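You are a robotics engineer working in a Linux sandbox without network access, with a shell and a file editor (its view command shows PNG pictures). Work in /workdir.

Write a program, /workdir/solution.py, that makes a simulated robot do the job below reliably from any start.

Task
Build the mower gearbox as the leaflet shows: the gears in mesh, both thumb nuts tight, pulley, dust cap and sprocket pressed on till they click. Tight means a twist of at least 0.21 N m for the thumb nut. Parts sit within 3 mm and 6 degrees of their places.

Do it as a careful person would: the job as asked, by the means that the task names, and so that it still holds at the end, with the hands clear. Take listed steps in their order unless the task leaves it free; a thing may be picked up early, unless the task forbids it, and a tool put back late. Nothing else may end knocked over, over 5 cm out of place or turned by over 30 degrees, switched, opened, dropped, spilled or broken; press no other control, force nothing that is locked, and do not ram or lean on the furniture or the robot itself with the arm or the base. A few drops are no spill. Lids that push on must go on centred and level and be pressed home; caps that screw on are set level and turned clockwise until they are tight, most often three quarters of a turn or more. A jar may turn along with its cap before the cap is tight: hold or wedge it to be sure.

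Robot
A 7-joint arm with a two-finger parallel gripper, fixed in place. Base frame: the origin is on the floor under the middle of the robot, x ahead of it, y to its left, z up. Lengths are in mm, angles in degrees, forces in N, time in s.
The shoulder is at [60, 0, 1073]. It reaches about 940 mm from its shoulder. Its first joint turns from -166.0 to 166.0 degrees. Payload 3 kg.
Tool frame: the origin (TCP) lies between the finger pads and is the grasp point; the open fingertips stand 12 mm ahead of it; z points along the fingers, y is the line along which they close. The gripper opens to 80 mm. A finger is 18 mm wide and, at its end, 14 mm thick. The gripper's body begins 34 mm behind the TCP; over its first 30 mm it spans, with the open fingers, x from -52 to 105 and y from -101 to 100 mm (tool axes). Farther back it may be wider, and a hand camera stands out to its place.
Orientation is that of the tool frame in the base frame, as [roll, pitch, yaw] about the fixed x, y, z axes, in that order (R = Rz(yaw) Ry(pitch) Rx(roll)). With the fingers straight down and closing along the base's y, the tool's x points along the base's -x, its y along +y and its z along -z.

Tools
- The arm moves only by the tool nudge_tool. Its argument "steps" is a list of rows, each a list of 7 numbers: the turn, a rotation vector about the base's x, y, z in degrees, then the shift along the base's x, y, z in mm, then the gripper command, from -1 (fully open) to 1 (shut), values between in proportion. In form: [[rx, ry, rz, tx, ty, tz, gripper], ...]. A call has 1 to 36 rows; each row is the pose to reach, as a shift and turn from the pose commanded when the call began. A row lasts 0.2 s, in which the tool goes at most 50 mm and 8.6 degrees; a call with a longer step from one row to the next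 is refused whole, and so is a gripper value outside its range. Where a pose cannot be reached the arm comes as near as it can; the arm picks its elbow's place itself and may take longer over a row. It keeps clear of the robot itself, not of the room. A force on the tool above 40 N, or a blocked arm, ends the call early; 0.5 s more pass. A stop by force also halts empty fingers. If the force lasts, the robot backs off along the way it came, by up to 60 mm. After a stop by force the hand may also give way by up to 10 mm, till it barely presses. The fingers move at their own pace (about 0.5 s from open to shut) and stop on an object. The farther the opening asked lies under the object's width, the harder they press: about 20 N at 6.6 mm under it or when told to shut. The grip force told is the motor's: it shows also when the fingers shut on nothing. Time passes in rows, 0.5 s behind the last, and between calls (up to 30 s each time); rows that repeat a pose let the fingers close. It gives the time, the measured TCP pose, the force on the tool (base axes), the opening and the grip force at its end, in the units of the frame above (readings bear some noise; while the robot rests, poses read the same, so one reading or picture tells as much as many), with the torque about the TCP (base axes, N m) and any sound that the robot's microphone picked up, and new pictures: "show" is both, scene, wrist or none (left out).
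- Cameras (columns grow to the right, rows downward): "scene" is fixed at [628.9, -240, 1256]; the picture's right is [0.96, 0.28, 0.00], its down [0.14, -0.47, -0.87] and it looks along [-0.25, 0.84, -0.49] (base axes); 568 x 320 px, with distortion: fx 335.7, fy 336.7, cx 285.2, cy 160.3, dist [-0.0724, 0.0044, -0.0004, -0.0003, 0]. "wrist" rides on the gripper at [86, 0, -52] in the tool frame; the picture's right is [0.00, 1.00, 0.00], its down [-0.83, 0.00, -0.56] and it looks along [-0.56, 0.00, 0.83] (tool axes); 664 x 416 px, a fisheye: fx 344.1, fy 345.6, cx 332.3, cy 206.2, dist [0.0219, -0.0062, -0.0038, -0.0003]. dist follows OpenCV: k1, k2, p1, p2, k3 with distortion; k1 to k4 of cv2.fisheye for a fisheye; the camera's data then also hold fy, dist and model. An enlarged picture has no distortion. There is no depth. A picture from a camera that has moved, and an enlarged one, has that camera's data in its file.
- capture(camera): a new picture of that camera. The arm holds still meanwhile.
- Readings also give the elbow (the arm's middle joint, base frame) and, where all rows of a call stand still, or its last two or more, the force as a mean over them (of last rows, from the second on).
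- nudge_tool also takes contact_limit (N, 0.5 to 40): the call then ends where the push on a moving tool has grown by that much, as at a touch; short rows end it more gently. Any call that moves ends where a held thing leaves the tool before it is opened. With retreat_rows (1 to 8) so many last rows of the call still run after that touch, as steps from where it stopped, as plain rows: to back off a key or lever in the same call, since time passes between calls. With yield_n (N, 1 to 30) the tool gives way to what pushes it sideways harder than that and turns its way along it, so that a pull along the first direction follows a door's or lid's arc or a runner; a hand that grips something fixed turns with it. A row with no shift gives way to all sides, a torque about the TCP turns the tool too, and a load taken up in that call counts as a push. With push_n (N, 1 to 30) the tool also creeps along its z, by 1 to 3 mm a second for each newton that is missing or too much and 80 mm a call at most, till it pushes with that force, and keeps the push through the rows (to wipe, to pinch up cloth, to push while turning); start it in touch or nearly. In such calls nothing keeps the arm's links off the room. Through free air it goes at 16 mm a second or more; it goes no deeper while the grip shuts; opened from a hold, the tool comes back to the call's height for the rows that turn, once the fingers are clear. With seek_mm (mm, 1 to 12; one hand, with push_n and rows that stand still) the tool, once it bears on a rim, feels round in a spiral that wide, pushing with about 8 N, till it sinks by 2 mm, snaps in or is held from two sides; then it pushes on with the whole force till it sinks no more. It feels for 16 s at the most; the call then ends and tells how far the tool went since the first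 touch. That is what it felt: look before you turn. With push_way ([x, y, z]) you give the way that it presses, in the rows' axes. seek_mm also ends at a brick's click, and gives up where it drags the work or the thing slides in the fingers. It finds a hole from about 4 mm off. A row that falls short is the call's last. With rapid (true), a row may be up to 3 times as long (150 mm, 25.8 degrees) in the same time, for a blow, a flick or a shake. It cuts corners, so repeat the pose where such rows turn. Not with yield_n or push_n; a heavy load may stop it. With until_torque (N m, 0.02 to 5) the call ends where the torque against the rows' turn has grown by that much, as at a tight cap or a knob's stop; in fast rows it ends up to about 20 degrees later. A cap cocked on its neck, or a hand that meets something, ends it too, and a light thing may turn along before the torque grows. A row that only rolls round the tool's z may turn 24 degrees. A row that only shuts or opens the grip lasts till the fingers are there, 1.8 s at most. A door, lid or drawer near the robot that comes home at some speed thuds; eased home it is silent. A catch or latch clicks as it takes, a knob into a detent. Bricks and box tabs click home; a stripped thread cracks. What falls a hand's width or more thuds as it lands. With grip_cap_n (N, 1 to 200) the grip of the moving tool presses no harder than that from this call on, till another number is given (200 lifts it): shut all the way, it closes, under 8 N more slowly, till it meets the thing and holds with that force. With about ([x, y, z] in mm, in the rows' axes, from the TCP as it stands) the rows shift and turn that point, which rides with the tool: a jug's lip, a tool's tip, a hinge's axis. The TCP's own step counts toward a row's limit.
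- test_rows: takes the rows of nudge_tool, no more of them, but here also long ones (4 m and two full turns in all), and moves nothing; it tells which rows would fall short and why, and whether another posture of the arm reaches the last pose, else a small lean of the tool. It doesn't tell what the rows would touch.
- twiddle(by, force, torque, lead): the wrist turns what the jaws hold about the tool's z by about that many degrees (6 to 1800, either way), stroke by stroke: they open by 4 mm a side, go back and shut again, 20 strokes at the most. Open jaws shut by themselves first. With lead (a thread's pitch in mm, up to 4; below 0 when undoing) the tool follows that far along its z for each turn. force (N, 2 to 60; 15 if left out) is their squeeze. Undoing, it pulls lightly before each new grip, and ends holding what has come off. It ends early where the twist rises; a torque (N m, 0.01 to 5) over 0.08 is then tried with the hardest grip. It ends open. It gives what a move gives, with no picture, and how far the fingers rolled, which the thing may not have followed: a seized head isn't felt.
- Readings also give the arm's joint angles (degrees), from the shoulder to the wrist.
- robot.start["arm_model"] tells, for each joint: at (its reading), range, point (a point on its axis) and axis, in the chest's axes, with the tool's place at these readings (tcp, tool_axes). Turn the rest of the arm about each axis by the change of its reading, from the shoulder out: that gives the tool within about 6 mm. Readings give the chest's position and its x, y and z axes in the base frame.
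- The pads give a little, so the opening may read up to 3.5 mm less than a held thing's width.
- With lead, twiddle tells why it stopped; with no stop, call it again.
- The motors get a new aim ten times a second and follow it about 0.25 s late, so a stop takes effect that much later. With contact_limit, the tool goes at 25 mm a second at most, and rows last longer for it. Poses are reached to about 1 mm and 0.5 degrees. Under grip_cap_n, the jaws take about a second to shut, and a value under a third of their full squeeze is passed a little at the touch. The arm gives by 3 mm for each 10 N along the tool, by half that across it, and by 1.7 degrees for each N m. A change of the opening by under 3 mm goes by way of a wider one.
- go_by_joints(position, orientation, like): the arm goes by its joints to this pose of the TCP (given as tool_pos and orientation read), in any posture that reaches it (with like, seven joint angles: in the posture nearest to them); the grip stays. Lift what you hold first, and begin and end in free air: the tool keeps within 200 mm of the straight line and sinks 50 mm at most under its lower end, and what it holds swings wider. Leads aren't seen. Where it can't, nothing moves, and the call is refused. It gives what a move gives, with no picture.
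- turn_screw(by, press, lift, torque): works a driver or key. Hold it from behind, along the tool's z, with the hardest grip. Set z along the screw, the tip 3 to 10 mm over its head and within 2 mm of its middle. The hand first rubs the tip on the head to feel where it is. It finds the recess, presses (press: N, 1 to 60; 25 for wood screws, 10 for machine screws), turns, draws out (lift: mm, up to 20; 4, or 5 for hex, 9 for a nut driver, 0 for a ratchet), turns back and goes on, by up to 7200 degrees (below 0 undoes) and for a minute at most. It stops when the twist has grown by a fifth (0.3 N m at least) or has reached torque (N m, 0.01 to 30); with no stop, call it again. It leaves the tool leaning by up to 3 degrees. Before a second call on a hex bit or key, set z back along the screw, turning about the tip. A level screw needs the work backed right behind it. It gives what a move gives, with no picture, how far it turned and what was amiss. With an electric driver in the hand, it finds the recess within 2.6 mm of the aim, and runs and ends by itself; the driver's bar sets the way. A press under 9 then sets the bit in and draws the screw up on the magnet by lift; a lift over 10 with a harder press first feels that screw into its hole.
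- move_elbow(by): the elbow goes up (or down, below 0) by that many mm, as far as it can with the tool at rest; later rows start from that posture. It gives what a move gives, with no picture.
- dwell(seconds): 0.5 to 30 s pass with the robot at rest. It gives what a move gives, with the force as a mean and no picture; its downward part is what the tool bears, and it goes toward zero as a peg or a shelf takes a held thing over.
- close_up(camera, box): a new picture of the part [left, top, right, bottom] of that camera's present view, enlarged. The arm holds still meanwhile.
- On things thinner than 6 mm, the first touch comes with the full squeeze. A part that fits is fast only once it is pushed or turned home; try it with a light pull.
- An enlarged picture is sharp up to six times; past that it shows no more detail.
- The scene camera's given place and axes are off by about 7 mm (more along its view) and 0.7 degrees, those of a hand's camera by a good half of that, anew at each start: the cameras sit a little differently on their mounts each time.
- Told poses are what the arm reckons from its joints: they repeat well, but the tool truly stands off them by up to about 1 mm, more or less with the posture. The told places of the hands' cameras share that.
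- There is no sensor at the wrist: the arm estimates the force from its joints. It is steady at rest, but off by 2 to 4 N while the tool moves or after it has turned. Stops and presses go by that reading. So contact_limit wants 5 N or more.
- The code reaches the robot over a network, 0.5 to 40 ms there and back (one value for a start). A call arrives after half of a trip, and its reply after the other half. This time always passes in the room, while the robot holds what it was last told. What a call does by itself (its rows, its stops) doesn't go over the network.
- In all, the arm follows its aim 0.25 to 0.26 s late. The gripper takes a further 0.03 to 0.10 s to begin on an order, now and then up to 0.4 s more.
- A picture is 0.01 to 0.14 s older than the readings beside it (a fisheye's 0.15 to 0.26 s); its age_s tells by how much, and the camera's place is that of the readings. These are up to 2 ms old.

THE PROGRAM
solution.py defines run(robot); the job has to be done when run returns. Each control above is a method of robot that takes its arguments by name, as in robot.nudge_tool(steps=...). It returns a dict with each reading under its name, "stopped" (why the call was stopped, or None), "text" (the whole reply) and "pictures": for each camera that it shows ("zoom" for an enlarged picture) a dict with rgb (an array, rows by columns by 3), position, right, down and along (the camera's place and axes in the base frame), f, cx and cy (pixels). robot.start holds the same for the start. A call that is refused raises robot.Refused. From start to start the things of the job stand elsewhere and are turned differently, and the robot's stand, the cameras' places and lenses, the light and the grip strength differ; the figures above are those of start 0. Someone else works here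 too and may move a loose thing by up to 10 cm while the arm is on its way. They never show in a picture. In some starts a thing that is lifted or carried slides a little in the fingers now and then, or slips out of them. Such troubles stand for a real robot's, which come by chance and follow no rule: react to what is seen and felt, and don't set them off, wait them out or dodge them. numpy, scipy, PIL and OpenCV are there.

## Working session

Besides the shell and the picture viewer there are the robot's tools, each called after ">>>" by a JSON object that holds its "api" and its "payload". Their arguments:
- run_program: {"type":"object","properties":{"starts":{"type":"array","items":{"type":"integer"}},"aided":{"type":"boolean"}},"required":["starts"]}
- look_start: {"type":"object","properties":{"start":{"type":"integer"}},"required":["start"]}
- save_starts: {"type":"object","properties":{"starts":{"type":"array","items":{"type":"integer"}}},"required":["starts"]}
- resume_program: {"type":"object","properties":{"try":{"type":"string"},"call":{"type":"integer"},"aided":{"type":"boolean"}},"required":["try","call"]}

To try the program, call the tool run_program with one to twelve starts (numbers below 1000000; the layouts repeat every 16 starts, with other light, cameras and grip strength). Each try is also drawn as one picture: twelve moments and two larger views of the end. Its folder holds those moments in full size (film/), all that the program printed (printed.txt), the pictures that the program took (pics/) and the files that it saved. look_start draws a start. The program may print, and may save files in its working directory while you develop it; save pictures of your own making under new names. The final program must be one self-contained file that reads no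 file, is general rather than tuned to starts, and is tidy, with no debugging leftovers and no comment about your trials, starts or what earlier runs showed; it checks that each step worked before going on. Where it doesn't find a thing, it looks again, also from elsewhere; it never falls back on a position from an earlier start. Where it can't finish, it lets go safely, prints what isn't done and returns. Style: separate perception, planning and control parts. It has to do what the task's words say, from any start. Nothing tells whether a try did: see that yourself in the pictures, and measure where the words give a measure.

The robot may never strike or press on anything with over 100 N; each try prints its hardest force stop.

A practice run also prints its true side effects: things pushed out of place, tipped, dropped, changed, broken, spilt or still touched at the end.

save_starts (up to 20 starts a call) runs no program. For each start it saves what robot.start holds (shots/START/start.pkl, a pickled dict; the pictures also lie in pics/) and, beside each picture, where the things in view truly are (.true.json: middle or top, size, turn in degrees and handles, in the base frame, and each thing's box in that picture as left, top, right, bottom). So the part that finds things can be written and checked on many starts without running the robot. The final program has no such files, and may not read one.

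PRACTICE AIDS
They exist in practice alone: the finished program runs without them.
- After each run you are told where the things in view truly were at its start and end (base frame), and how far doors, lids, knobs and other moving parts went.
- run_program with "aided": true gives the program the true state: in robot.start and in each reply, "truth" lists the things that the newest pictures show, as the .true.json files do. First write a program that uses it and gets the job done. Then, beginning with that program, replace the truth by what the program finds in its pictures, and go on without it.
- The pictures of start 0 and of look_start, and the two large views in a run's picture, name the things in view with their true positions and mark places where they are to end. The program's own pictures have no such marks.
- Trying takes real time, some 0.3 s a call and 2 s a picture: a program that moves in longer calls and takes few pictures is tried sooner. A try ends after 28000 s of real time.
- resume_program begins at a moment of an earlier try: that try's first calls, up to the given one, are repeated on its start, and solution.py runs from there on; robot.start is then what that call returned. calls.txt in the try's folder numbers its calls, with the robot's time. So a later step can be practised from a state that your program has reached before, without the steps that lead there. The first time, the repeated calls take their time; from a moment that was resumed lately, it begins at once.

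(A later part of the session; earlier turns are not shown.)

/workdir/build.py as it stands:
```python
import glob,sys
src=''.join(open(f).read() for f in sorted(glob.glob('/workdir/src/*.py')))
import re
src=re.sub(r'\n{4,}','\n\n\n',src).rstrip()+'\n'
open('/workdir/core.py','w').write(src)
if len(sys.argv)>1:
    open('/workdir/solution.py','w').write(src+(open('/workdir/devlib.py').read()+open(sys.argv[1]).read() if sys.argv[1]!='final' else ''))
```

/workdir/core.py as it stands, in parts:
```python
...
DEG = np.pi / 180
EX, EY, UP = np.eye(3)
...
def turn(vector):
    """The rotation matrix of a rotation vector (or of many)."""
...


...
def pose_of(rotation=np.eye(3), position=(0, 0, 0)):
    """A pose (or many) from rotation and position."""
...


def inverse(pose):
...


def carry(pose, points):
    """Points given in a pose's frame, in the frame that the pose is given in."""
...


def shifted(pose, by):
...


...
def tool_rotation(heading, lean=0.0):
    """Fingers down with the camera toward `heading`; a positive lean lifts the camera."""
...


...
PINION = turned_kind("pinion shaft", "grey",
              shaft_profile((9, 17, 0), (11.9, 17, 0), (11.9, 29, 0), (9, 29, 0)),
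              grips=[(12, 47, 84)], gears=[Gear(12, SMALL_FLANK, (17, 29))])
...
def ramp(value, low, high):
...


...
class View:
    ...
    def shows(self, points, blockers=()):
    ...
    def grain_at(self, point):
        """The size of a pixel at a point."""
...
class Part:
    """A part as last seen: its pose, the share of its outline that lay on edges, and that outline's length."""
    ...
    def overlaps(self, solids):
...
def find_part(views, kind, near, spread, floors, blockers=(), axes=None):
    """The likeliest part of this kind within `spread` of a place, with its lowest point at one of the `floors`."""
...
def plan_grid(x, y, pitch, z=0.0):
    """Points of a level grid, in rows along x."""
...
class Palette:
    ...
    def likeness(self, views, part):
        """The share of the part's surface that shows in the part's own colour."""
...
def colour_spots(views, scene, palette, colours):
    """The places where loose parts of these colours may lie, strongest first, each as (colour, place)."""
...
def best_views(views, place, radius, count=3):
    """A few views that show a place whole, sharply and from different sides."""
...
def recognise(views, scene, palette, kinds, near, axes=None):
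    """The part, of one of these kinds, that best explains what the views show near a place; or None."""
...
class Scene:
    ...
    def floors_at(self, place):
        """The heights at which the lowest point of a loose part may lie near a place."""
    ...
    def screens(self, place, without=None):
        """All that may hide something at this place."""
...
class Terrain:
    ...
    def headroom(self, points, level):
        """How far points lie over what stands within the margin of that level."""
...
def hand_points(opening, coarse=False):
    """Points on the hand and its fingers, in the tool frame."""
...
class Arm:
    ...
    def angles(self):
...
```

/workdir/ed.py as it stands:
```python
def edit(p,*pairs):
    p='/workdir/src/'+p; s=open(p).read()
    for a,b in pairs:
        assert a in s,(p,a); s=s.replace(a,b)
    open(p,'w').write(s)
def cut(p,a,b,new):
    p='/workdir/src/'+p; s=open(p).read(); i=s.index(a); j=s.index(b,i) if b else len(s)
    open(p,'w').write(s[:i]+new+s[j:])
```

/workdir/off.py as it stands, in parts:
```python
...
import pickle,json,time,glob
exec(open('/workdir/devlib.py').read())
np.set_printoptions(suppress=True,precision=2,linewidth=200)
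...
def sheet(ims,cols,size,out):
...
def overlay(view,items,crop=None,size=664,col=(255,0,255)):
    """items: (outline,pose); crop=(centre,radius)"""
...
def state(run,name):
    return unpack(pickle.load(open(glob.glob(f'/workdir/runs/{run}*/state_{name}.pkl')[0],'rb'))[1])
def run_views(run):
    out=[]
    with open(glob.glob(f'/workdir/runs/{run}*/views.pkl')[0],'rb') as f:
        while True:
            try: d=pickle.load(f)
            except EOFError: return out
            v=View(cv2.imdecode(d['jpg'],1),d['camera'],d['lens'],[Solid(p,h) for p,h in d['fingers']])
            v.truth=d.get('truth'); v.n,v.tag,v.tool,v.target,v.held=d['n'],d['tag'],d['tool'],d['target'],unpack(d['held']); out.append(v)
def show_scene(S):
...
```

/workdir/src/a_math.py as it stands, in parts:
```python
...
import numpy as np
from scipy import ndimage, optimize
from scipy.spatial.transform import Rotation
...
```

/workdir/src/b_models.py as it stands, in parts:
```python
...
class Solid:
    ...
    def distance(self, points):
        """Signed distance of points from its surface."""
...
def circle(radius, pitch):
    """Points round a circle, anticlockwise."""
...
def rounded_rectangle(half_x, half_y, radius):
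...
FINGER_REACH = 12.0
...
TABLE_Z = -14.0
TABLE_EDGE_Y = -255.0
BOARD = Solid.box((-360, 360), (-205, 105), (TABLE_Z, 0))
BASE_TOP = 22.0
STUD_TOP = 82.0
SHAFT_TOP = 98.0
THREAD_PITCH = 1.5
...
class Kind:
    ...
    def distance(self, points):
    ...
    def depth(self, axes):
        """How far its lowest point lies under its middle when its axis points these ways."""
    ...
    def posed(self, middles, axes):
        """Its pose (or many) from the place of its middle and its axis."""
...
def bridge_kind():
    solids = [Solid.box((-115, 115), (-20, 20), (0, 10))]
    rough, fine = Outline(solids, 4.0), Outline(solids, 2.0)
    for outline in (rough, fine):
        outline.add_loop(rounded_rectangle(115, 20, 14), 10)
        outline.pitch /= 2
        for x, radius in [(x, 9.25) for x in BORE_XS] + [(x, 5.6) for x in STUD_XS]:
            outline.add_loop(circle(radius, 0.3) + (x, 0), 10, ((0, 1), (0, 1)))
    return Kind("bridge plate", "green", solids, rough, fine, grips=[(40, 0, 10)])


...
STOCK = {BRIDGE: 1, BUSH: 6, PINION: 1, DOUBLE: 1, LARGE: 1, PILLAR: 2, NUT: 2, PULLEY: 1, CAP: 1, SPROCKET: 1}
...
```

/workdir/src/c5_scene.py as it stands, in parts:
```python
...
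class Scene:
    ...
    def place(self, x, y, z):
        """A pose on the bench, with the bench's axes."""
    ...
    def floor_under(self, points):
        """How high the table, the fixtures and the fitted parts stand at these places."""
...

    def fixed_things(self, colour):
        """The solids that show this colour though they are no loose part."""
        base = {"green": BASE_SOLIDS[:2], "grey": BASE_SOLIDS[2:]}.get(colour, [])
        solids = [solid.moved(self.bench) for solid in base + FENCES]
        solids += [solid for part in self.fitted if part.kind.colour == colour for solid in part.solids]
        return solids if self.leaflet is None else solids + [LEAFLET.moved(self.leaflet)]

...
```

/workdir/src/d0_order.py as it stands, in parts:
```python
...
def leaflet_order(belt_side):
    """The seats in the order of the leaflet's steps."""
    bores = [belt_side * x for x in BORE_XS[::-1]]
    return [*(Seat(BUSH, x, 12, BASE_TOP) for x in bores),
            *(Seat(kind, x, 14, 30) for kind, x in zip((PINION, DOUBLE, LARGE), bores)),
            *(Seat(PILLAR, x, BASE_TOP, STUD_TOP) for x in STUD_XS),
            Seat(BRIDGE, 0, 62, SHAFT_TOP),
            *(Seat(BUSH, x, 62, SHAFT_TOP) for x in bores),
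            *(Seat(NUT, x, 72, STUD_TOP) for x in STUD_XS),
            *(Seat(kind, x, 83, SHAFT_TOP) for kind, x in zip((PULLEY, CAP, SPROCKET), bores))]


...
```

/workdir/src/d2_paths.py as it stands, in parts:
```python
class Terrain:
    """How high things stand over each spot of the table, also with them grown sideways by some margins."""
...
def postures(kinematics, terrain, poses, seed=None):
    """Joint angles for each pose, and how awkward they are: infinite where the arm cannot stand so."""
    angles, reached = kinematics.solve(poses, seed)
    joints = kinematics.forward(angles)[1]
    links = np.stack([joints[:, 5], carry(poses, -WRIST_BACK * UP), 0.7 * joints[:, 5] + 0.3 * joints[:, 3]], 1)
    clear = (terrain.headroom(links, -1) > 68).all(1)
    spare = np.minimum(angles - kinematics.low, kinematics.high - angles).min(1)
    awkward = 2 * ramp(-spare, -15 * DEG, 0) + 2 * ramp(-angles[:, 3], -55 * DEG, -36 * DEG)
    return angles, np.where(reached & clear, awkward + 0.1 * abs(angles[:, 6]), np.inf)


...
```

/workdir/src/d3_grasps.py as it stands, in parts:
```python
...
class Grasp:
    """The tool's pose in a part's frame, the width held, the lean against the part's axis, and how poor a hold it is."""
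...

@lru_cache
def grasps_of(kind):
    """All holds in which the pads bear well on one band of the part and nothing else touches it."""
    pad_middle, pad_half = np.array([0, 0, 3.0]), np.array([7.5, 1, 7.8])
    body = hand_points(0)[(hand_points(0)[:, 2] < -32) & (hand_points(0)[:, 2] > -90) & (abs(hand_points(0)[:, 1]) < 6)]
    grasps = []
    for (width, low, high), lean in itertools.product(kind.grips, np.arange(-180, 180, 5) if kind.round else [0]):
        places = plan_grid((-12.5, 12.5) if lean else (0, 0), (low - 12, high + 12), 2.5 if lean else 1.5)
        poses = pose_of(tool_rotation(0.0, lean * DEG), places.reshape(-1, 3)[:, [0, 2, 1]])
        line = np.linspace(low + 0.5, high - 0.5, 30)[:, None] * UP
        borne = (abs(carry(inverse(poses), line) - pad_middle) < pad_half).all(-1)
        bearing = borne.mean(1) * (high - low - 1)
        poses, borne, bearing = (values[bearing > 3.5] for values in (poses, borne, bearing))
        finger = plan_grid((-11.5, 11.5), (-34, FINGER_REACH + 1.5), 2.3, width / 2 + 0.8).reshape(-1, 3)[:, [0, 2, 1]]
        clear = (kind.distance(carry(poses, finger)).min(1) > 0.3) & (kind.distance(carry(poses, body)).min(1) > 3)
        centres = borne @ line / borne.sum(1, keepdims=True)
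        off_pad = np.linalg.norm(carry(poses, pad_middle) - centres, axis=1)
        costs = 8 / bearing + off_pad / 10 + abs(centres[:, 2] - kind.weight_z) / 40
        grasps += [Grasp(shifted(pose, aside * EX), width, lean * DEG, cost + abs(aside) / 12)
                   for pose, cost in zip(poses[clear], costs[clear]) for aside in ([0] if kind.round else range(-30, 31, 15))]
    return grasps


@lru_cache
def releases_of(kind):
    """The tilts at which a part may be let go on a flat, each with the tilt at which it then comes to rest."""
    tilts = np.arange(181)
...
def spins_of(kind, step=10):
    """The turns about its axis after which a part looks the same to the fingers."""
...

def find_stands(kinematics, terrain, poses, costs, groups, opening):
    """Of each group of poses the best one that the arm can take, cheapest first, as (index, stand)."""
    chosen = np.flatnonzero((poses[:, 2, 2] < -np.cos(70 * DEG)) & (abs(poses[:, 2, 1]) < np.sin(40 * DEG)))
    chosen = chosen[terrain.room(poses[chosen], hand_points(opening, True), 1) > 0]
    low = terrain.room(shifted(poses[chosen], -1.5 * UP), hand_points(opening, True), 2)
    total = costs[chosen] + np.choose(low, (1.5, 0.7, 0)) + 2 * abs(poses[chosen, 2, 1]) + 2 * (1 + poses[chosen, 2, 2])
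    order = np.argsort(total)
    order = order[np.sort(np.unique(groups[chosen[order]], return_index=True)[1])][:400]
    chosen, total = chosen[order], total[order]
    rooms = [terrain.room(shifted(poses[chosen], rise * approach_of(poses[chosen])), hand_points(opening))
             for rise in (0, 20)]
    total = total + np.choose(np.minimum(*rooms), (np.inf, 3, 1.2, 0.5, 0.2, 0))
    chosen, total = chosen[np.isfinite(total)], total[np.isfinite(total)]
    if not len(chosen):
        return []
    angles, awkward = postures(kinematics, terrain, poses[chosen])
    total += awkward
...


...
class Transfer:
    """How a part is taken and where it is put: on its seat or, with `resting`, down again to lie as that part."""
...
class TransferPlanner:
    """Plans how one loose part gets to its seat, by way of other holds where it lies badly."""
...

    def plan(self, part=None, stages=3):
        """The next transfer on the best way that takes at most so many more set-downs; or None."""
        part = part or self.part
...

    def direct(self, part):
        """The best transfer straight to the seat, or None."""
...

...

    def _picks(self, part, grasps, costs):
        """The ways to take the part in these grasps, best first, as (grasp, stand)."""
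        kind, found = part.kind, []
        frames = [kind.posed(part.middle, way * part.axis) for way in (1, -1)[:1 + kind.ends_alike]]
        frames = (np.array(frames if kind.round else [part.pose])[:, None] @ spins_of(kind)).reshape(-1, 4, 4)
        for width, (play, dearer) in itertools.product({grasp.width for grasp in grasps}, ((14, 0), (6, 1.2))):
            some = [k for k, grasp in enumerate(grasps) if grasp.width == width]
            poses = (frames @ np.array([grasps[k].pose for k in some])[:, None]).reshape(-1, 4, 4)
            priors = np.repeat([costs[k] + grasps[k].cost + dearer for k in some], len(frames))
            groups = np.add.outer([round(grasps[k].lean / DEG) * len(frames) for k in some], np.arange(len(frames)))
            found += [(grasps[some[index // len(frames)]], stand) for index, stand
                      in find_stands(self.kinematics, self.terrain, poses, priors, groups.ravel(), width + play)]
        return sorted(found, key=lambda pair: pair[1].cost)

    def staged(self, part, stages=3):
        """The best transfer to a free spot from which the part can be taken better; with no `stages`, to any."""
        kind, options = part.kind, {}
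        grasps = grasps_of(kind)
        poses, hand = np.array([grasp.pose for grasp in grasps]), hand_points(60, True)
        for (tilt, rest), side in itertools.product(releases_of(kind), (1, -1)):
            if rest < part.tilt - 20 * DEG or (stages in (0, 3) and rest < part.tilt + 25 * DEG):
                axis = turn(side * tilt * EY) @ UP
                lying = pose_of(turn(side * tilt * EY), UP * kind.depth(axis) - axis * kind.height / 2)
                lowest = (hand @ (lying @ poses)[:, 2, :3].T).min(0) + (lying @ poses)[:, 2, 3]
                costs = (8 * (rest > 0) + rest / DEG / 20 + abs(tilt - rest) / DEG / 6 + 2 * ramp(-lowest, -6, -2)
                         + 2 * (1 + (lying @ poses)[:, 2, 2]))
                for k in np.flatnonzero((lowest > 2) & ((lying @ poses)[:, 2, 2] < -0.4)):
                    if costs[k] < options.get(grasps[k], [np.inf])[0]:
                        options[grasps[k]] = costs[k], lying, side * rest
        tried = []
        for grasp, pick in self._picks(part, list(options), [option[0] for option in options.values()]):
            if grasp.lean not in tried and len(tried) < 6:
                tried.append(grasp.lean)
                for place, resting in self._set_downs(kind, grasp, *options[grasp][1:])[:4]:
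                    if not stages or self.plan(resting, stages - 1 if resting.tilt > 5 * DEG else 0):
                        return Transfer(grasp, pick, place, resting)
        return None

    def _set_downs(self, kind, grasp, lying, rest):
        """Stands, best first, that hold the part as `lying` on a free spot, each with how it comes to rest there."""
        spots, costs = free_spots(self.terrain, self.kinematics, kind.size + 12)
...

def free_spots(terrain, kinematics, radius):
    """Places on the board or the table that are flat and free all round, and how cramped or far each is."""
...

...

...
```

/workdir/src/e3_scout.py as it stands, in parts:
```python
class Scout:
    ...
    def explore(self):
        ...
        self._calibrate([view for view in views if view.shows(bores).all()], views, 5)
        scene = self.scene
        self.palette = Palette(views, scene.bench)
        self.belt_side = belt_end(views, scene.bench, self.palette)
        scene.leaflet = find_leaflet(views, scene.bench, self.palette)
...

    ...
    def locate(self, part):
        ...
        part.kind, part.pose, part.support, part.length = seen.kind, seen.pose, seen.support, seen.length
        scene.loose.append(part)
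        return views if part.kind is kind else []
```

```bash
cd /workdir; export OMP_NUM_THREADS=1 OPENBLAS_NUM_THREADS=1; sed -i "s#runs/{run}\*/state_#runs/{run}{\"\" if \"start\" in run else \"*\"}/state_#; s#runs/{run}\*/views#runs/{run}{\"\" if \"start\" in run else \"*\"}/views#" off.py; cat > /tmp/e.py <<'EOF'
import sys; sys.path.insert(0,'/workdir')
from ed import *
edit('b_models.py',('BASE_TOP = 22.0\n','BASE_TOP = 22.0\nCHAMFER = 1.0       # the edges of the castings show this far under their faces\n'),
('rounded_rectangle(115, 20, 14), 10)','rounded_rectangle(115, 20, 14), 10 - CHAMFER)'),
('(x, 0), 10, ((0, 1), (0, 1)))','(x, 0), 10 - CHAMFER, ((0, 1), (0, 1)))'))
edit('e3_scout.py',('        scene = self.scene\n        self.palette =','        scene = self.scene\n        scene.bench = shifted(scene.bench, CHAMFER * UP)\n        self.palette ='),
("""        scene.loose.append(part)
        return views if""","""        part.pose = scene.grounded(part)
        scene.loose.append(part)
        return views if"""))
edit('d0_order.py',('x, 83, SHAFT_TOP','x, 82, SHAFT_TOP'))
edit('c5_scene.py',('    def fixed_things(','''    def grounded(self, part):
        """The pose of a part that was seen a little over or under what it lies on, set right."""
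        points = carry(part.pose, part.kind.skin)
        gap = (points[:, 2] - self.floor_under(points)).min()
        return shifted(part.pose, -gap * UP) if abs(gap) < 2 else part.pose

    def fixed_things('''))
cut('d3_grasps.py','@lru_cache\ndef grasps_of','@lru_cache\ndef releases_of','''@lru_cache
def grasps_of(kind):
    """The holds in which the pads bear on one band of the part and nothing else touches it."""
    pad_middle, pad_half = np.array([0, 0, 3.0]), np.array([7.8, 1, 8.0])
    body = hand_points(0)[(hand_points(0)[:, 2] < -32) & (hand_points(0)[:, 2] > -90) & (abs(hand_points(0)[:, 1]) < 6)]
    grasps = []
    for (width, low, high), lean in itertools.product(kind.grips, np.arange(-180, 180, 5) if kind.round else [0]):
        places = plan_grid((-12.5, 12) if lean % 180 else (0, -1), (low - 13, high + 13), 1.25)
        poses = pose_of(tool_rotation(0.0, lean * DEG), places[..., [0, 2, 1]])
        line = np.linspace(low + 0.5, high - 0.5, 40)[:, None] * UP
        borne = (abs(carry(inverse(poses), line) - pad_middle) < pad_half).all(-1)
        bearing = borne.mean(-1) * (high - low - 1)
        centres = borne @ line / np.maximum(borne.sum(-1, keepdims=True), 1)
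        off_pad = np.linalg.norm(carry(poses, pad_middle) - centres, axis=-1)
        costs = 8 / np.maximum(bearing, 1) + off_pad / 10 + abs(centres[..., 2] - kind.weight_z) / 40
        kept = costs == costs.min(1, keepdims=True)
        kept[::2, ::2] = True
        poses, costs = poses[kept & (bearing > 3.5)], costs[kept & (bearing > 3.5)]
        finger = plan_grid((-11, 10.5), (-34, FINGER_REACH + 0.5), 2.2, width / 2 + 0.8).reshape(-1, 3)[:, [0, 2, 1]]
        clear = (kind.distance(carry(poses, finger)).min(1) > 0.7) & (kind.distance(carry(poses, body)).min(1) > 3)
        grasps += [Grasp(shifted(pose, aside * EX), width, lean * DEG, cost + abs(aside) / 12)
                   for pose, cost in zip(poses[clear], costs[clear]) for aside in ([0] if kind.round else range(-30, 31, 15))]
    return grasps


''')
cut('d3_grasps.py','        tried = []\n        for grasp, pick','def free_spots','''        transfers, tried = [], []
        for grasp, pick in self._picks(part, list(options), [option[0] for option in options.values()]):
            _, lying, rest = options[grasp]
            if (grasp.lean, rest) not in tried and len(tried) < 10 and sum(rest == other for _, other in tried) < 4:
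                tried.append((grasp.lean, rest))
                transfers += self._set_downs(part, grasp, pick, lying, rest, 0 if stages else 130)[:2]
        for transfer in sorted(transfers, key=lambda transfer: transfer.cost)[:8]:
            if not stages or self.plan(transfer.resting, stages - 1 if transfer.resting.tilt > 5 * DEG else 0):
                return transfer
        return None

    def _set_downs(self, part, grasp, pick, lying, rest, least):
        """Transfers, best first, that let the part go as `lying` on a free spot at `least` this far away.

        The poorer the hold, the more a long way counts against it.
        """
        kind, weakness = part.kind, max(grasp.cost - 2.2, 0.1)
        spots, costs = free_spots(self.terrain, self.kinematics, part, rest)
        ways = np.linalg.norm((spots - part.middle)[:, :2], axis=1)
        least = max(least, 50 * (abs(abs(rest) - part.tilt) < 20 * DEG))
        costs = np.where(ways >= least, costs + weakness * ways / 40, np.inf)
        best = np.argsort(costs)[:min(14, np.isfinite(costs).sum())]
        spins = spins_of(kind, 15)
        frames = (pose_of(position=spots[best])[:, None] @ spins).reshape(-1, 4, 4)
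        found = find_stands(self.kinematics, self.terrain, frames @ lying @ grasp.pose, np.repeat(costs[best], len(spins)),
                            np.arange(len(frames)), grasp.width + 14)
        axis = turn(rest * EY) @ UP
        resting = kind.posed(UP * kind.depth(axis), axis)
        transfers = [Transfer(grasp, pick, replace(stand, cost=stand.cost + weakness * abs(stand.angles - pick.angles).max()),
                              Part(kind, frames[index] @ resting)) for index, stand in found]
        return sorted(transfers, key=lambda transfer: transfer.cost)


''')
cut('d3_grasps.py','def free_spots',None,'''def free_spots(terrain, kinematics, part, tilt):
    """Places on the board or the table where a part can rest at this tilt, and how cramped, far or risky each is."""
    grid = np.vstack([plan_grid((-480, 480), (-170, 80), 30).reshape(-1, 3), carry(terrain.to_bench, part.middle)])
    grid[:, 2] = 0
    on_board = BOARD.distance(grid) < 1
    grid[:, 2] = np.where(on_board, 0, TABLE_Z)
    spots = carry(inverse(terrain.to_bench), grid)

    def unevenness(reach):
        disc = np.vstack([circle(r, 8) for r in np.linspace(1, reach, 8)])
        return terrain.headroom(spots[:, None] + np.c_[disc, np.zeros(len(disc))], 1)

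    flat = (abs(unevenness(part.kind.size + 12)) < 1).all(1) & (grid[:, 1] > TABLE_EDGE_Y + 80)
    costs = (6 * np.clip(-unevenness(110), 0, 30).mean(1) / 30 + 2 * (abs(unevenness(60)) > 1).mean(1)
             + abs(np.linalg.norm((spots - kinematics.shoulder)[:, :2], axis=1) - 530) / 150)
    if tilt:
        costs += 3 * ramp(-grid[:, 1], 100, 170) + ~on_board
    return spots[flat], costs[flat]
''')
EOF
python3 /tmp/e.py; python3 build.py; cat > t20.py <<'EOF'
from off import *
import sys
print({k.name:len(grasps_of(k)) for k in STOCK})
def chain(b,p,seat):
    S=b.scene; out=[]
    for k in range(5):
        t=time.time(); r=TransferPlanner(b.mover.kinematics,S,p,S.place(seat.x,0,seat.z)).plan()
        if r is None: out.append(f'NONE {time.time()-t:.0f}s'); break
        out.append(f'[L{r.grasp.lean/DEG:.0f} w{r.grasp.width} g{r.grasp.cost:.1f} c{r.pick.cost:.1f}+{r.place.cost:.1f} dq{abs(r.pick.angles-r.place.angles).max()/DEG:.0f} {time.time()-t:.0f}s]')
        if not r.resting: break
        out.append(f'{carry(inverse(S.bench),r.resting.middle).round()[:2]} t{r.resting.tilt/DEG:.0f}'); S.loose.remove(p); p=r.resting; S.loose.append(p)
    S.loose.remove(p)
    return ' '.join(out)
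for a in sys.argv[1:]:
    run,st=a.split(':'); b=state(run,st); S=b.scene; S.bench=shifted(S.bench,UP)
    for p in S.loose: p.pose=S.grounded(p)
    for p in list(S.loose):
        if p.tilt>10*DEG and not (p.kind.ends_alike and p.tilt>170*DEG):
            seat=[s for s in b.to_do if s.kind is p.kind][0]
            print(run,p.kind.name[:6],carry(inverse(S.bench),p.middle).round(),round(p.tilt/DEG),chain(b,p,seat),flush=True)
EOF
timeout 570 python3 t20.py 020_start5:done11 020_start8:done9 020_start10:done10
```

```text
Traceback (most recent call last):
  File "/workdir/t20.py", line 3, in <module>
    print({k.name:len(grasps_of(k)) for k in STOCK})
                      ~~~~~~~~~^^^
  File "/workdir/core.py", line 1335, in grasps_of
    kept = costs == costs.min(1, keepdims=True)
                    ~~~~~~~~~^^^^^^^^^^^^^^^^^^
ValueError: zero-size array to reduction operation minimum which has no identity
```

```bash
cd /workdir; export OMP_NUM_THREADS=1 OPENBLAS_NUM_THREADS=1; sed -i 's/if lean % 180 else (0, -1)/if lean % 180 else (0, 0)/' src/d3_grasps.py; python3 build.py; timeout 570 python3 t20.py 020_start5:done11 020_start8:done9 020_start10:done10
```

```text
{'bridge plate': 75, 'bush': 3664, 'pinion shaft': 4594, 'double gear shaft': 4074, 'large gear shaft': 3755, 'pillar': 10027, 'thumb nut': 4816, 'pulley': 5323, 'dust cap': 6472, 'sprocket': 0}
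020_start5 bush [ 98. 160.  -5.] 179 [L165 w18 g2.2 c19.5+1.1 dq60 34s] [210. -80.] t180 [L-180 w18 g1.7 c18.7+0.5 dq6 45s] [270. -80.] t180 [L-180 w18 g1.7 c18.7+0.5 dq9 43s] [210. -80.] t180 [L-180 w18 g1.7 c18.7+0.5 dq6 44s] [270. -80.] t180 [L-180 w18 g1.7 c18.7+0.5 dq9 36s] [210. -80.] t180
020_start8 bush [  54. -239.   -5.] 178 [L-180 w18 g1.7 c19.0+1.2 dq34 39s] [240. -80.] t180 [L-125 w18 g2.6 c17.9+1.8 dq120 33s] [240. -80.] t90 [L-45 w26 g1.8 c5.8+1.1 dq117 15s] [ 270. -140.] t0 [L0 w26 g2.2 c2.2+0.2 dq32 1s]
020_start8 bush [ 309. -248.   -5.] 180 [L-180 w18 g1.7 c18.7+1.0 dq25 32s] [240. -80.] t180 [L-125 w18 g2.6 c17.9+1.8 dq120 24s] [240. -80.] t90 [L-45 w26 g1.8 c5.8+1.1 dq117 10s] [ 270. -140.] t0 [L0 w26 g2.2 c2.2+0.2 dq32 1s]
020_start8 bush [285. 147.  -5.] 180 [L165 w18 g2.2 c19.4+1.3 dq70 27s] [240. -80.] t180 [L-125 w18 g2.6 c17.9+1.8 dq120 23s] [240. -80.] t90 [L-45 w26 g1.8 c5.8+1.1 dq117 11s] [ 270. -140.] t0 [L0 w26 g2.2 c2.2+0.2 dq32 1s]Traceback (most recent call last):
  File "/workdir/t20.py", line 20, in <module>
    print(run,p.kind.name[:6],carry(inverse(S.bench),p.middle).round(),round(p.tilt/DEG),chain(b,p,seat),flush=True)
                                                                                         ~~~~~^^^^^^^^^^
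  File "/workdir/t20.py", line 7, in chain
    t=time.time(); r=TransferPlanner(b.mover.kinematics,S,p,S.place(seat.x,0,seat.z)).plan()
                     ~~~~~~~~~~~~~~~~~~~~~~~~~~~~~~~~~~~~~~~~~~~~~~~~~~~~~~~~~~~~~~~~~~~~~^^
  File "/workdir/core.py", line 1427, in plan
    return self.staged(part, stages) or direct
           ~~~~~~~~~~~^^^^^^^^^^^^^^
  File "/workdir/core.py", line 1480, in staged
    lowest = (hand @ (lying @ poses)[:, 2, :3].T).min(0) + (lying @ poses)[:, 2, 3]
                      ~~~~~~^~~~~~~
ValueError: matmul: Input operand 1 has a mismatch in its core dimension 0, with gufunc signature (n?,k),(k,m?)->(n?,m?) (size 0 is different from 4)
```

```bash
cd /workdir; export OMP_NUM_THREADS=1 OPENBLAS_NUM_THREADS=1; cat > /tmp/e.py <<'EOF'
import sys; sys.path.insert(0,'/workdir')
from ed import *
edit('d3_grasps.py',('width / 2 + 0.8).reshape','width / 2 + 1.2).reshape'))
edit('d2_paths.py',('awkward + 0.1 * abs(angles[:, 6])','awkward + abs(angles[:, [4, 6]]) @ (0.6, 0.1)'))
cut('d3_grasps.py','    def plan(self','    def direct(','''    def plan(self):
        """The next transfer on the best way to the seat; or None."""
        direct = self.direct(self.part)
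        if direct and direct.cost < 7:
            return direct
        turning = self.turning(self.part)
        if turning and turning.place.cost < 5.5:
            return turning
        return self.carrying() or turning or direct

    def turning(self, part):
        """The best transfer that sets the part down again nearer to upright, and lets it go on from there; or None."""
        transfers = self._staged(part, lambda rest: rest < part.tilt - 20 * DEG, 0)
        return next((one for one in transfers if self.direct(one.resting) or self.turning(one.resting)), None)

    def carrying(self):
        """The best transfer to a free spot where the part is easier to deal with; or None."""
        transfers = self._staged(self.part, lambda rest: rest >= self.part.tilt - 20 * DEG, 50)
        return next((one for one in transfers if self.direct(one.resting) or self.turning(one.resting)), None)

    def clearing(self):
        """The best transfer that takes the part well away from where it lies; or None."""
        return next(iter(self._staged(self.part, lambda rest: True, 140)), None)

''')
cut('d3_grasps.py','    def _picks(self','    def _set_downs(','''    def _picks(self, part, grasps, costs):
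        """The ways to take the part in these grasps, best first, as (grasp, stand)."""
        kind, found = part.kind, []
        frames = [kind.posed(part.middle, way * part.axis) for way in (1, -1)[:1 + kind.ends_alike]]
        frames = (np.array(frames if kind.round else [part.pose])[:, None] @ spins_of(kind)).reshape(-1, 4, 4)
        floor = carry(part.pose, kind.skin)[:, 2].min()
        for width, (play, dearer) in itertools.product({grasp.width for grasp in grasps}, ((14, 0), (6, 1.2))):
            some = [k for k, grasp in enumerate(grasps) if grasp.width == width]
            poses = (frames @ np.array([grasps[k].pose for k in some])[:, None]).reshape(-1, 4, 4)
            priors = np.repeat([costs[k] + grasps[k].cost + dearer for k in some], len(frames))
            groups = np.add.outer([round(grasps[k].lean / DEG) * len(frames) for k in some], np.arange(len(frames))).ravel()
            heights = hand_height(poses, width + play) - floor
            able = np.flatnonzero((heights > Terrain.GAP) & (poses[:, 2, 2] < 0))
            able = able[np.unique([best_in_groups(priors[able] - gain * np.minimum(heights[able], most), groups[able])
                                   for gain, most in ((0, 0), (1, 2.4), (0.5, 7), (0.5, 16), (0.5, 40))])]
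            found += [(grasps[some[able[index] // len(frames)]], stand) for index, stand
                      in find_stands(self.kinematics, self.terrain, poses[able], priors[able], groups[able], width + play)]
        return sorted(found, key=lambda pair: pair[1].cost)

    def _staged(self, part, wanted, least):
        """Some transfers, best first, to free spots at `least` this far off, where the part rests at a `wanted` tilt."""
        kind, options = part.kind, {}
        grasps = grasps_of(kind)
        poses = np.array([grasp.pose for grasp in grasps])
        for (tilt, rest), side in itertools.product(releases_of(kind), (1, -1)):
            if wanted(rest):
                axis = turn(side * tilt * EY) @ UP
                lying = pose_of(turn(side * tilt * EY), UP * kind.depth(axis) - axis * kind.height / 2)
                heights, steepness = hand_height(lying @ poses, 60), -(lying @ poses)[:, 2, 2]
                costs = (8 * (rest > 0) + rest / DEG / 20 + abs(tilt - rest) / DEG / 6 + 2 * ramp(-heights, -6, -2)
                         + 2 * (1 - steepness))
                for k in np.flatnonzero((heights > 2) & (steepness > 0.4)):
                    if costs[k] < options.get(grasps[k], [np.inf])[0]:
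                        options[grasps[k]] = costs[k], lying, side * rest
        transfers, tried = [], []
        for grasp, pick in self._picks(part, list(options), [option[0] for option in options.values()]):
            if grasp.lean not in tried and len(tried) < 5:
                tried.append(grasp.lean)
                transfers += self._set_downs(part, grasp, pick, *options[grasp][1:], least)[:2]
        return sorted(transfers, key=lambda transfer: transfer.cost)[:6]

''')
edit('d3_grasps.py',("        least = max(least, 50 * (abs(abs(rest) - part.tilt) < 20 * DEG))\n",""),
("""    order = np.argsort(total)
    order = order[np.sort(np.unique(groups[chosen[order]], return_index=True)[1])][:400]
""","""    order = best_in_groups(total, groups[chosen])[:300]
"""),
("def find_stands(",'''def hand_height(poses, opening):
    """The height of the hand's lowest point in each of these poses."""
    points = hand_points(opening, True)
    corners = points[spatial.ConvexHull(points).vertices]
    return (poses[:, 2, :3] @ corners.T).min(1) + poses[:, 2, 3]


def best_in_groups(costs, groups):
    """The index of the cheapest member of each group, cheapest first."""
    order = np.argsort(costs)
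    return order[np.sort(np.unique(groups[order], return_index=True)[1])]


def find_stands('''))
edit('a_math.py',('import ndimage, optimize','import ndimage, optimize, spatial'))
EOF
python3 /tmp/e.py; python3 build.py; timeout 570 python3 t20.py 020_start5:done11 020_start8:done9 020_start10:done10
```

```text
{'bridge plate': 75, 'bush': 3666, 'pinion shaft': 4606, 'double gear shaft': 4080, 'large gear shaft': 3759, 'pillar': 10027, 'thumb nut': 4816, 'pulley': 5323, 'dust cap': 6472, 'sprocket': 3490}
020_start5 bush [ 98. 160.  -5.] 179 [L165 w18 g2.2 c19.6+1.2 dq59 26s] [240. -80.] t180 [L-125 w18 g2.6 c17.9+1.5 dq120 11s] [240. -80.] t90 [L60 w26 g1.7 c6.3+1.2 dq197 5s] [ 240. -110.] t0 [L0 w26 g2.2 c2.2+0.3 dq40 1s]
020_start8 bush [  54. -239.   -5.] 178 [L-125 w18 g2.6 c19.2+4.0 dq71 9s] [ 210. -110.] t90 [L-45 w26 g2.2 c6.3+1.4 dq166 5s] [ 240. -110.] t0 [L0 w26 g2.2 c2.2+0.2 dq28 1s]
020_start8 bush [ 309. -248.   -5.] 180 [L-125 w18 g2.6 c18.4+3.4 dq91 10s] [ 300. -110.] t90 [L60 w26 g1.9 c5.5+1.6 dq178 5s] [ 270. -140.] t0 [L0 w26 g2.2 c2.2+0.2 dq32 1s]
020_start8 bush [285. 147.  -5.] 180 [L-135 w18 g2.8 c19.4+4.1 dq62 13s] [270.  70.] t90 [L-80 w26 g1.7 c13.7+1.1 dq65 10s] [240. -80.] t68 [L-25 w26 g1.8 c2.5+1.0 dq105 5s] [240. -80.] t0 [L0 w26 g2.2 c2.2+0.2 dq28 1s]
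020_start8 sprock [ 240. -215.    4.] 45 [L30 w50 g1.7 c2.6+0.8 dq74 7s] [ 270. -140.] t0 [L0 w50 g1.2 c1.2+0.1 dq46 3s]
020_start10 pulley [111. 128.   2.] 15 [L-10 w50 g1.4 c1.7+1.2 dq77 10s] [ 210. -110.] t0 [L0 w50 g0.8 c0.8+0.1 dq25 4s]
020_start10 bush [ 41. 151.  -5.] 179 [L-180 w18 g1.7 c18.7+1.3 dq66 26s] [240. -80.] t180 [L-125 w18 g2.6 c18.0+1.7 dq124 10s] [240. -80.] t90 [L-40 w26 g2.1 c5.0+1.1 dq116 5s] [240. -80.] t0 [L0 w26 g2.2 c2.2+0.3 dq37 1s]
020_start10 bush [370. -24.  -2.] 74 [L-30 w26 g2.2 c3.7+1.5 dq96 5s] [240. -80.] t0 [L0 w26 g2.2 c2.2+0.3 dq37 1s]
```

```bash
cd /workdir; grep -h -i "short" runs/*/log.txt runs/00*/printed.txt runs/01[0-2]*/printed.txt 2>/dev/null | cut -c1-420 | head -5; grep -h -o "stopped.*" runs/020*/log.txt | sed -E 's/row [0-9]+/row N/' | sort | uniq -c | sort -rn | cut -c1-250; grep -h -o "heard: [a-z, ]*" runs/020*/log.txt | sort | uniq -c; grep -h -E "push_n.*snap|push_n': (14|20|12|22|30)" runs/020*/log.txt | cut -c1-140
```

```text
{'stopped': None, 'text': 'would fall short: row 3 (row 3: the arm is stretched; short by 340.0 mm and 0.0 degrees; no clear posture reaches the last pose from here)', 'would fall short': 'row 3 (row 3: the arm is stretched; short by 340.0 mm and 0.0 degrees; no clear posture reaches the last pose from here)', 'truth': [{'name': 'flanged bush', 'centre': [379.0, 158.0, 749.0], 'size': [26.0, 26.0, 18.0], 'yaw': -78.0
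     56 stopped in row N: the force on the tool changed by as much as was asked; the commanded pose now lies on the row's line, as far along as the tool got
     16 stopped in row N: it sank and bears again, or is held from two sides; the commanded pose is now the measured one
     10 stopped: the twist at the wrist rose to the torque asked for STOPPED='the twist at the wrist rose to the torque asked for'
      3 stopped in row N: it sank and bears again, or is held from two sides; the commanded pose is now the measured one KEY='snap'
      2 stopped in row N: the held thing left the tool; the commanded pose is now the measured one
      1 stopped: the held thing left the tool; the commanded pose is now the measured one
      1 stopped in row N: the held thing left the tool; the commanded pose is now the measured one KEY='thud'
     15 heard: snap 
      2 heard: thud 
      1 heard: thud, thud, thud 
#582 1270s nudge_16 {'push_n': 8} p=[-45.7   0.8  96.5] F=[-1.  -2.9  6.9] w=49.6 mean force: [-2.23, 0.99, 4.18] | heard: snap KEY='snap'
#607 1306s nudge_16 {'push_n': 8} p=[-0.6  0.8 96.9] F=[ 0.4 -3.4  8.1] w=19.0 mean force: [-2.62, 0.02, 5.37] | heard: snap KEY='snap'
#631 1347s nudge_16 {'push_n': 8} p=[44.6  0.9 98.8] F=[-0.1 -5.5  7.7] w=50.4 mean force: [-3.92, 0.55, 3.95] | heard: snap KEY='snap'
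#597 1650s nudge_16 {'push_n': 8} p=[-46.3   0.3  95.2] F=[-1.7 -3.1  7.3] w=49.2 mean force: [-2.43, -1.07, 4.34] | heard: snap KEY='snap'
#706 1851s nudge_12 {'push_n': 14} p=[-2.1  0.6 96.4] F=[ 0.5 -6.3 16.1] w=19.2 mean force: [-2.52, -3.69, 13.32] | heard: snap KEY='snap'
#735 1896s nudge_16 {'push_n': 8} p=[44.  -0.5 98.6] F=[-2.7 -3.2  6.2] w=50.3 mean force: [-2.65, -0.47, 3.7] | heard: snap KEY='snap'
#596 1386s nudge_16 {'push_n': 8} p=[-44.7   1.3  96.8] F=[ 2.7 -3.3  7.6] w=49.0 mean force: [0.35, -2.73, 4.63] | heard: snap KEY='snap'
#623 1429s nudge_16 {'push_n': 8} p=[-0.1  1.  96. ] F=[ 1.6 -0.6  8.4] w=19.6 mean force: [1.27, -1.91, 5.12] | heard: snap KEY='snap'
#649 1471s nudge_16 {'push_n': 8} p=[44.8  2.  99.5] F=[-3.3 -2.9  6.6] w=50.1 mean force: [-3.55, 0.64, 3.84] | heard: snap KEY='snap'
#631 1377s nudge_16 {'push_n': 8} p=[-45.3   1.4  96. ] F=[ 1.5 -2.9  6.7] w=49.0 mean force: [-0.59, -1.6, 3.13] | heard: snap KEY='snap'
#661 1422s nudge_12 {'push_n': 14} p=[ -0.6   1.6 110.3] F=[ 1.6 -3.3 15.5] w=18.3 mean force: [-0.99, -2.55, 13.64] | heard: snap KEY='snap
#687 1461s nudge_16 {'push_n': 8} p=[45.   1.3 98.9] F=[5.2 1.5 5.7] w=50.2 mean force: [2.34, -2.97, 3.55] | heard: snap KEY='snap'
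#677 1442s nudge_15 {'push_n': 10, 'seek_mm': 3} p=[-44.6   0.2  96.9] F=[-2.  -4.   3.7] w=49.4 mean force: [-4.47, -2.79, 7.25] | the tool
#765 1563s nudge_15 {'push_n': 10, 'seek_mm': 3} p=[ 0.6  0.4 97.2] F=[-2.4 -2.8  4.2] w=18.7 mean force: [-3.25, -1.91, 9.2] | the tool wen
#790 1604s nudge_15 {'push_n': 10, 'seek_mm': 3} p=[45.8  1.5 98.8] F=[-0.6 -1.   1.8] w=50.2 mean force: [-0.19, -1.47, 5.67] | the tool we
```

```bash
cd /workdir; export OMP_NUM_THREADS=1 OPENBLAS_NUM_THREADS=1; cat > t21.py <<'EOF'
from off import *
b=state('020_start10','explored'); S=b.scene; show_scene(S)
V=run_views('020_start10'); tgt=np.array([411,711,782.])
ims=[]
for v in V:
    if v.n<420 and v.shows(tgt[None])[0] and v.grain_at(tgt)<0.75:
        print(v.n,v.tag[:50],carry(inverse(S.bench),v.target).round(),round(v.grain_at(tgt),2)); ims.append(overlay(v,[],(tgt,70),300))
sheet(ims[:20],5,300,'v/a.png')
EOF
timeout 300 python3 t21.py | head -40
```

```text
bench [445.17 501.57 753.27] -44.93 leaflet [-124.  200.  -14.]
pulle [111 128   2] t15 s0.68; bridg [   0 -150   17] t0 s0.78; bush [ 41 151  -3] t179 s0.66; bush [-265 -168   10] t5 s0.71; bush [-50 134  -4] t1 s0.69; pilla [-127  141    7] t0 s0.70; pilla [298 104  21] t0 s0.68; dust  [160 -33  11] t2 s0.67; doubl [-359  -56   43] t0 s0.73; sproc [ 155 -177   11] t1 s0.59; bush [-84 -85  10] t0 s0.79; thumb [ 356 -136   11] t1 s0.77; thumb [337 -81  11] t0 s0.78; bush [  87 -231   -4] t0 s0.84; bush [370 -24  -1] t74 s0.79; large [-248  143   20] t60 s0.57
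5 look/look/_find_base/explore [ 0.  4. 31.] 0.56
8 look/look/_find_base/explore [ 0.  4. 31.] 0.71
17 look/look/_find_base/explore [-0.  0. 22.] 0.64
20 look/look/_find_base/explore [-0.  0. 22.] 0.73
47 look/look/_sweep/explore [-180.  -40.   -0.] 0.64
53 look/look/_sweep/explore [-360.  111.   -0.] 0.57
56 look/look/_sweep/explore [-180.  110.   -0.] 0.56
59 look/look/_sweep/explore [  0. 110.  -0.] 0.56
120 look/look/near_views/locate [-248.  144.   19.] 0.27
123 look/look/near_views/locate [-248.  144.   19.] 0.22
261 look/look/_sweep/search [-180. -190.    0.] 0.72
282 look/look/_sweep/search [-180.  -40.    0.] 0.64
291 look/look/_sweep/search [-180.  110.    0.] 0.56
294 look/look/_sweep/search [ -0. 110.   0.] 0.45
389 look/look/_sweep/search [-180.  -40.    0.] 0.63
395 look/look/_sweep/search [-360.  110.    0.] 0.41
398 look/look/_sweep/search [-180.  110.    0.] 0.55
401 look/look/_sweep/search [ -0. 110.   0.] 0.66
```

View /workdir/v/a.png

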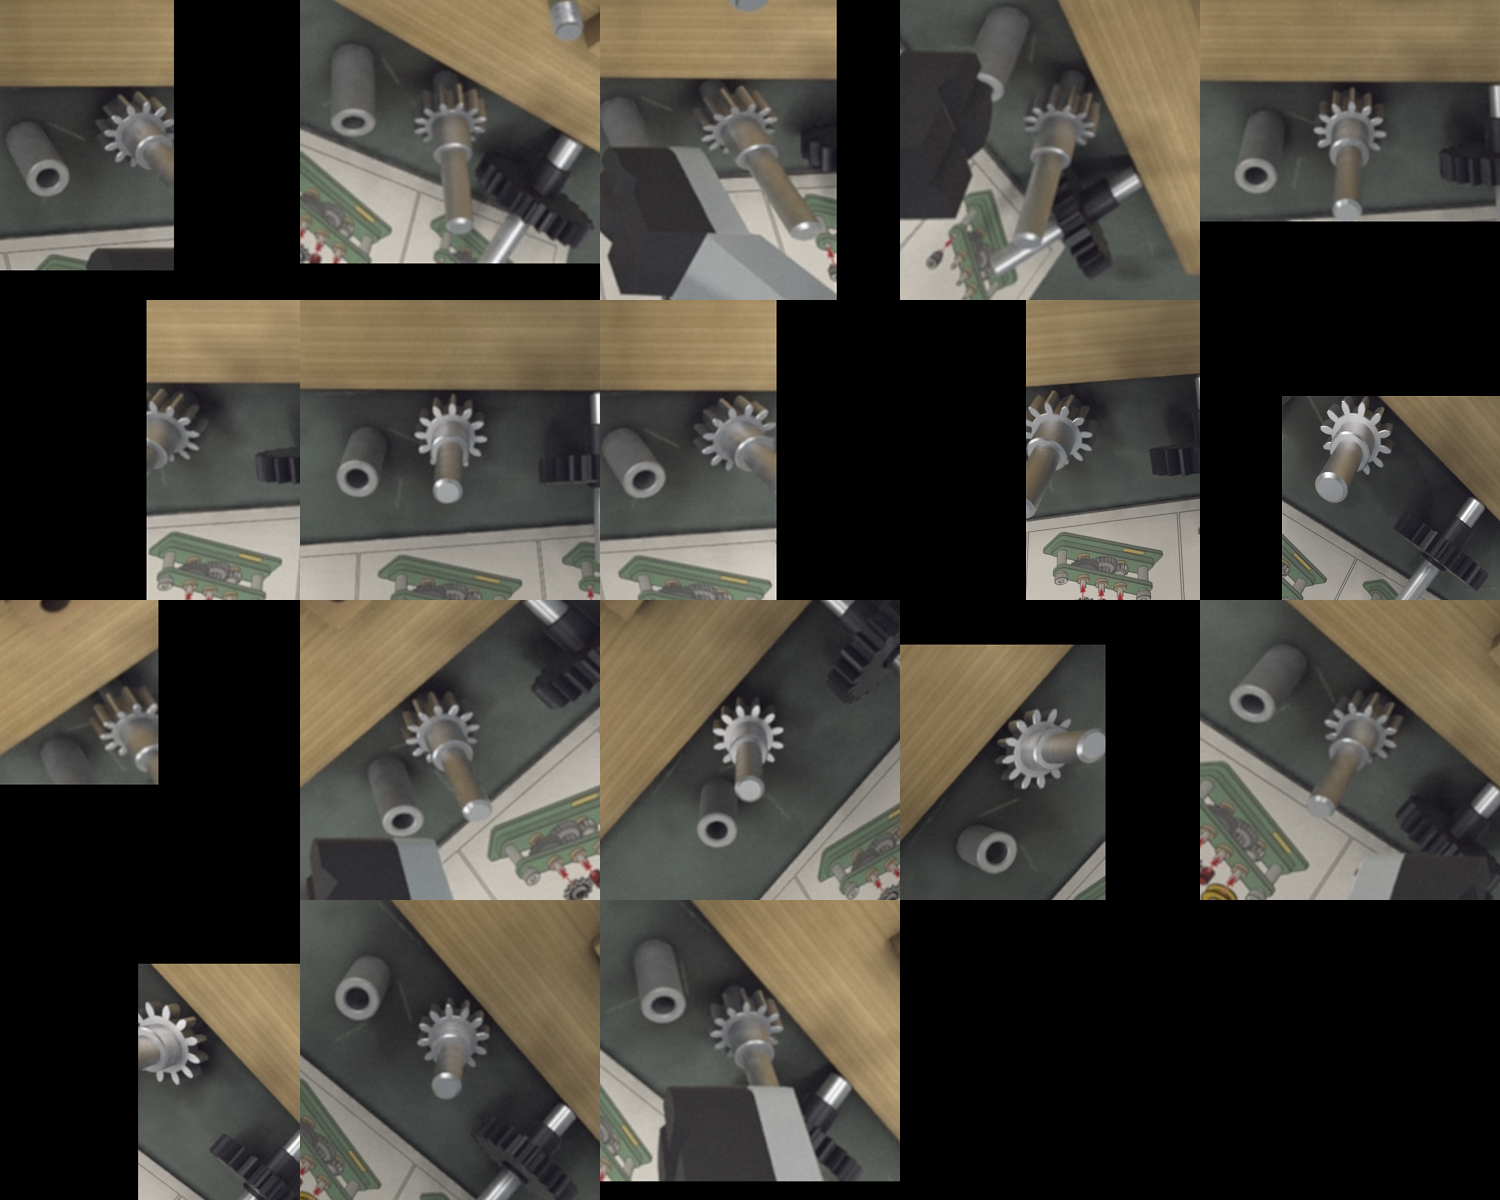

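```bash
cd /workdir; export OMP_NUM_THREADS=1 OPENBLAS_NUM_THREADS=1; cat > t21.py <<'EOF'
from off import *
b=state('020_start10','explored'); S=b.scene; P=b.scout.palette
V=run_views('020_start10'); tgt=np.array([411,711,782.]); print(carry(inverse(S.bench),tgt))
last=[v for v in V if v.n>100][0]
W=[v for v in V if 'explore' in v.tag and ('_sweep' in v.tag or '_find_base' in v.tag)]
for v in W: v.camera=v.tool@inverse(last.tool)@last.camera
for name,views in (('explore',W),('s1',[v for v in V if '_sweep/search' in v.tag][:15]),('s2',[v for v in V if '_sweep/search' in v.tag][15:30])):
    sp=colour_spots(views,S,P,{'grey'})
    print(name,[(k,carry(inverse(S.bench),p).round()[:2],round(min(q.distance(p) for q in S.loose))) for k,(c,p) in enumerate(sp) if np.linalg.norm((p-tgt)[:2])<70],len(sp))
    for h in (12,24,36,50):
        g=plan_grid((-20,20),(-20,20),3)+tgt*(1,1,0)+(0,0,740+h); d=ndimage.gaussian_filter(P.plan(views,g)['grey'],7/3); print('  ',h,d.max().round(2),end='')
    some=best_views(views,tgt-30*UP,30); r=recognise(some,S,P,[PINION],tgt,np.array([UP,-UP])); print(r and (r.middle,r.support,r.length))
    r=find_part(some,PINION,tgt,30,S.floors_at(tgt),S.screens(tgt),np.array([UP,-UP])); print(r and (r.middle,r.support,r.length,r.plausible,r.overlaps(S.screens(tgt)),P.likeness(some,r)))
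EOF
timeout 300 python3 t21.py | head -40
```

```text
[-172.1   124.13   28.73]
explore [(2, array([-136.,  137.]), 0)] 48
   12 0.98   24 0.96   36 0.98   50 0.84(array([411.13, 710.67, 782.57]), np.float64(0.6912909540821183), np.float64(373.52))
(array([411.13, 710.67, 782.57]), np.float64(0.6912909540821183), np.float64(373.52), np.True_, False, np.float64(0.8538100279405948))
s1 [(3, array([-139.,  134.]), 4)] 48
   12 0.94   24 0.97   36 0.91   50 0.84(array([410.41, 710.23, 782.71]), np.float64(0.6768933778570979), np.float64(449.1199999999999))
(array([410.41, 710.23, 782.71]), np.float64(0.6768933778570979), np.float64(449.1199999999999), np.True_, False, np.float64(0.9106339261510206))
s2 [(3, array([-139.,  137.]), 3)] 45
   12 0.99   24 0.99   36 0.98   50 0.94(array([410.33, 710.1 , 782.11]), np.float64(0.626685763045933), np.float64(426.71999999999997))
(array([410.33, 710.1 , 782.11]), np.float64(0.626685763045933), np.float64(426.71999999999997), np.True_, False, np.float64(0.9183103477061239))
```

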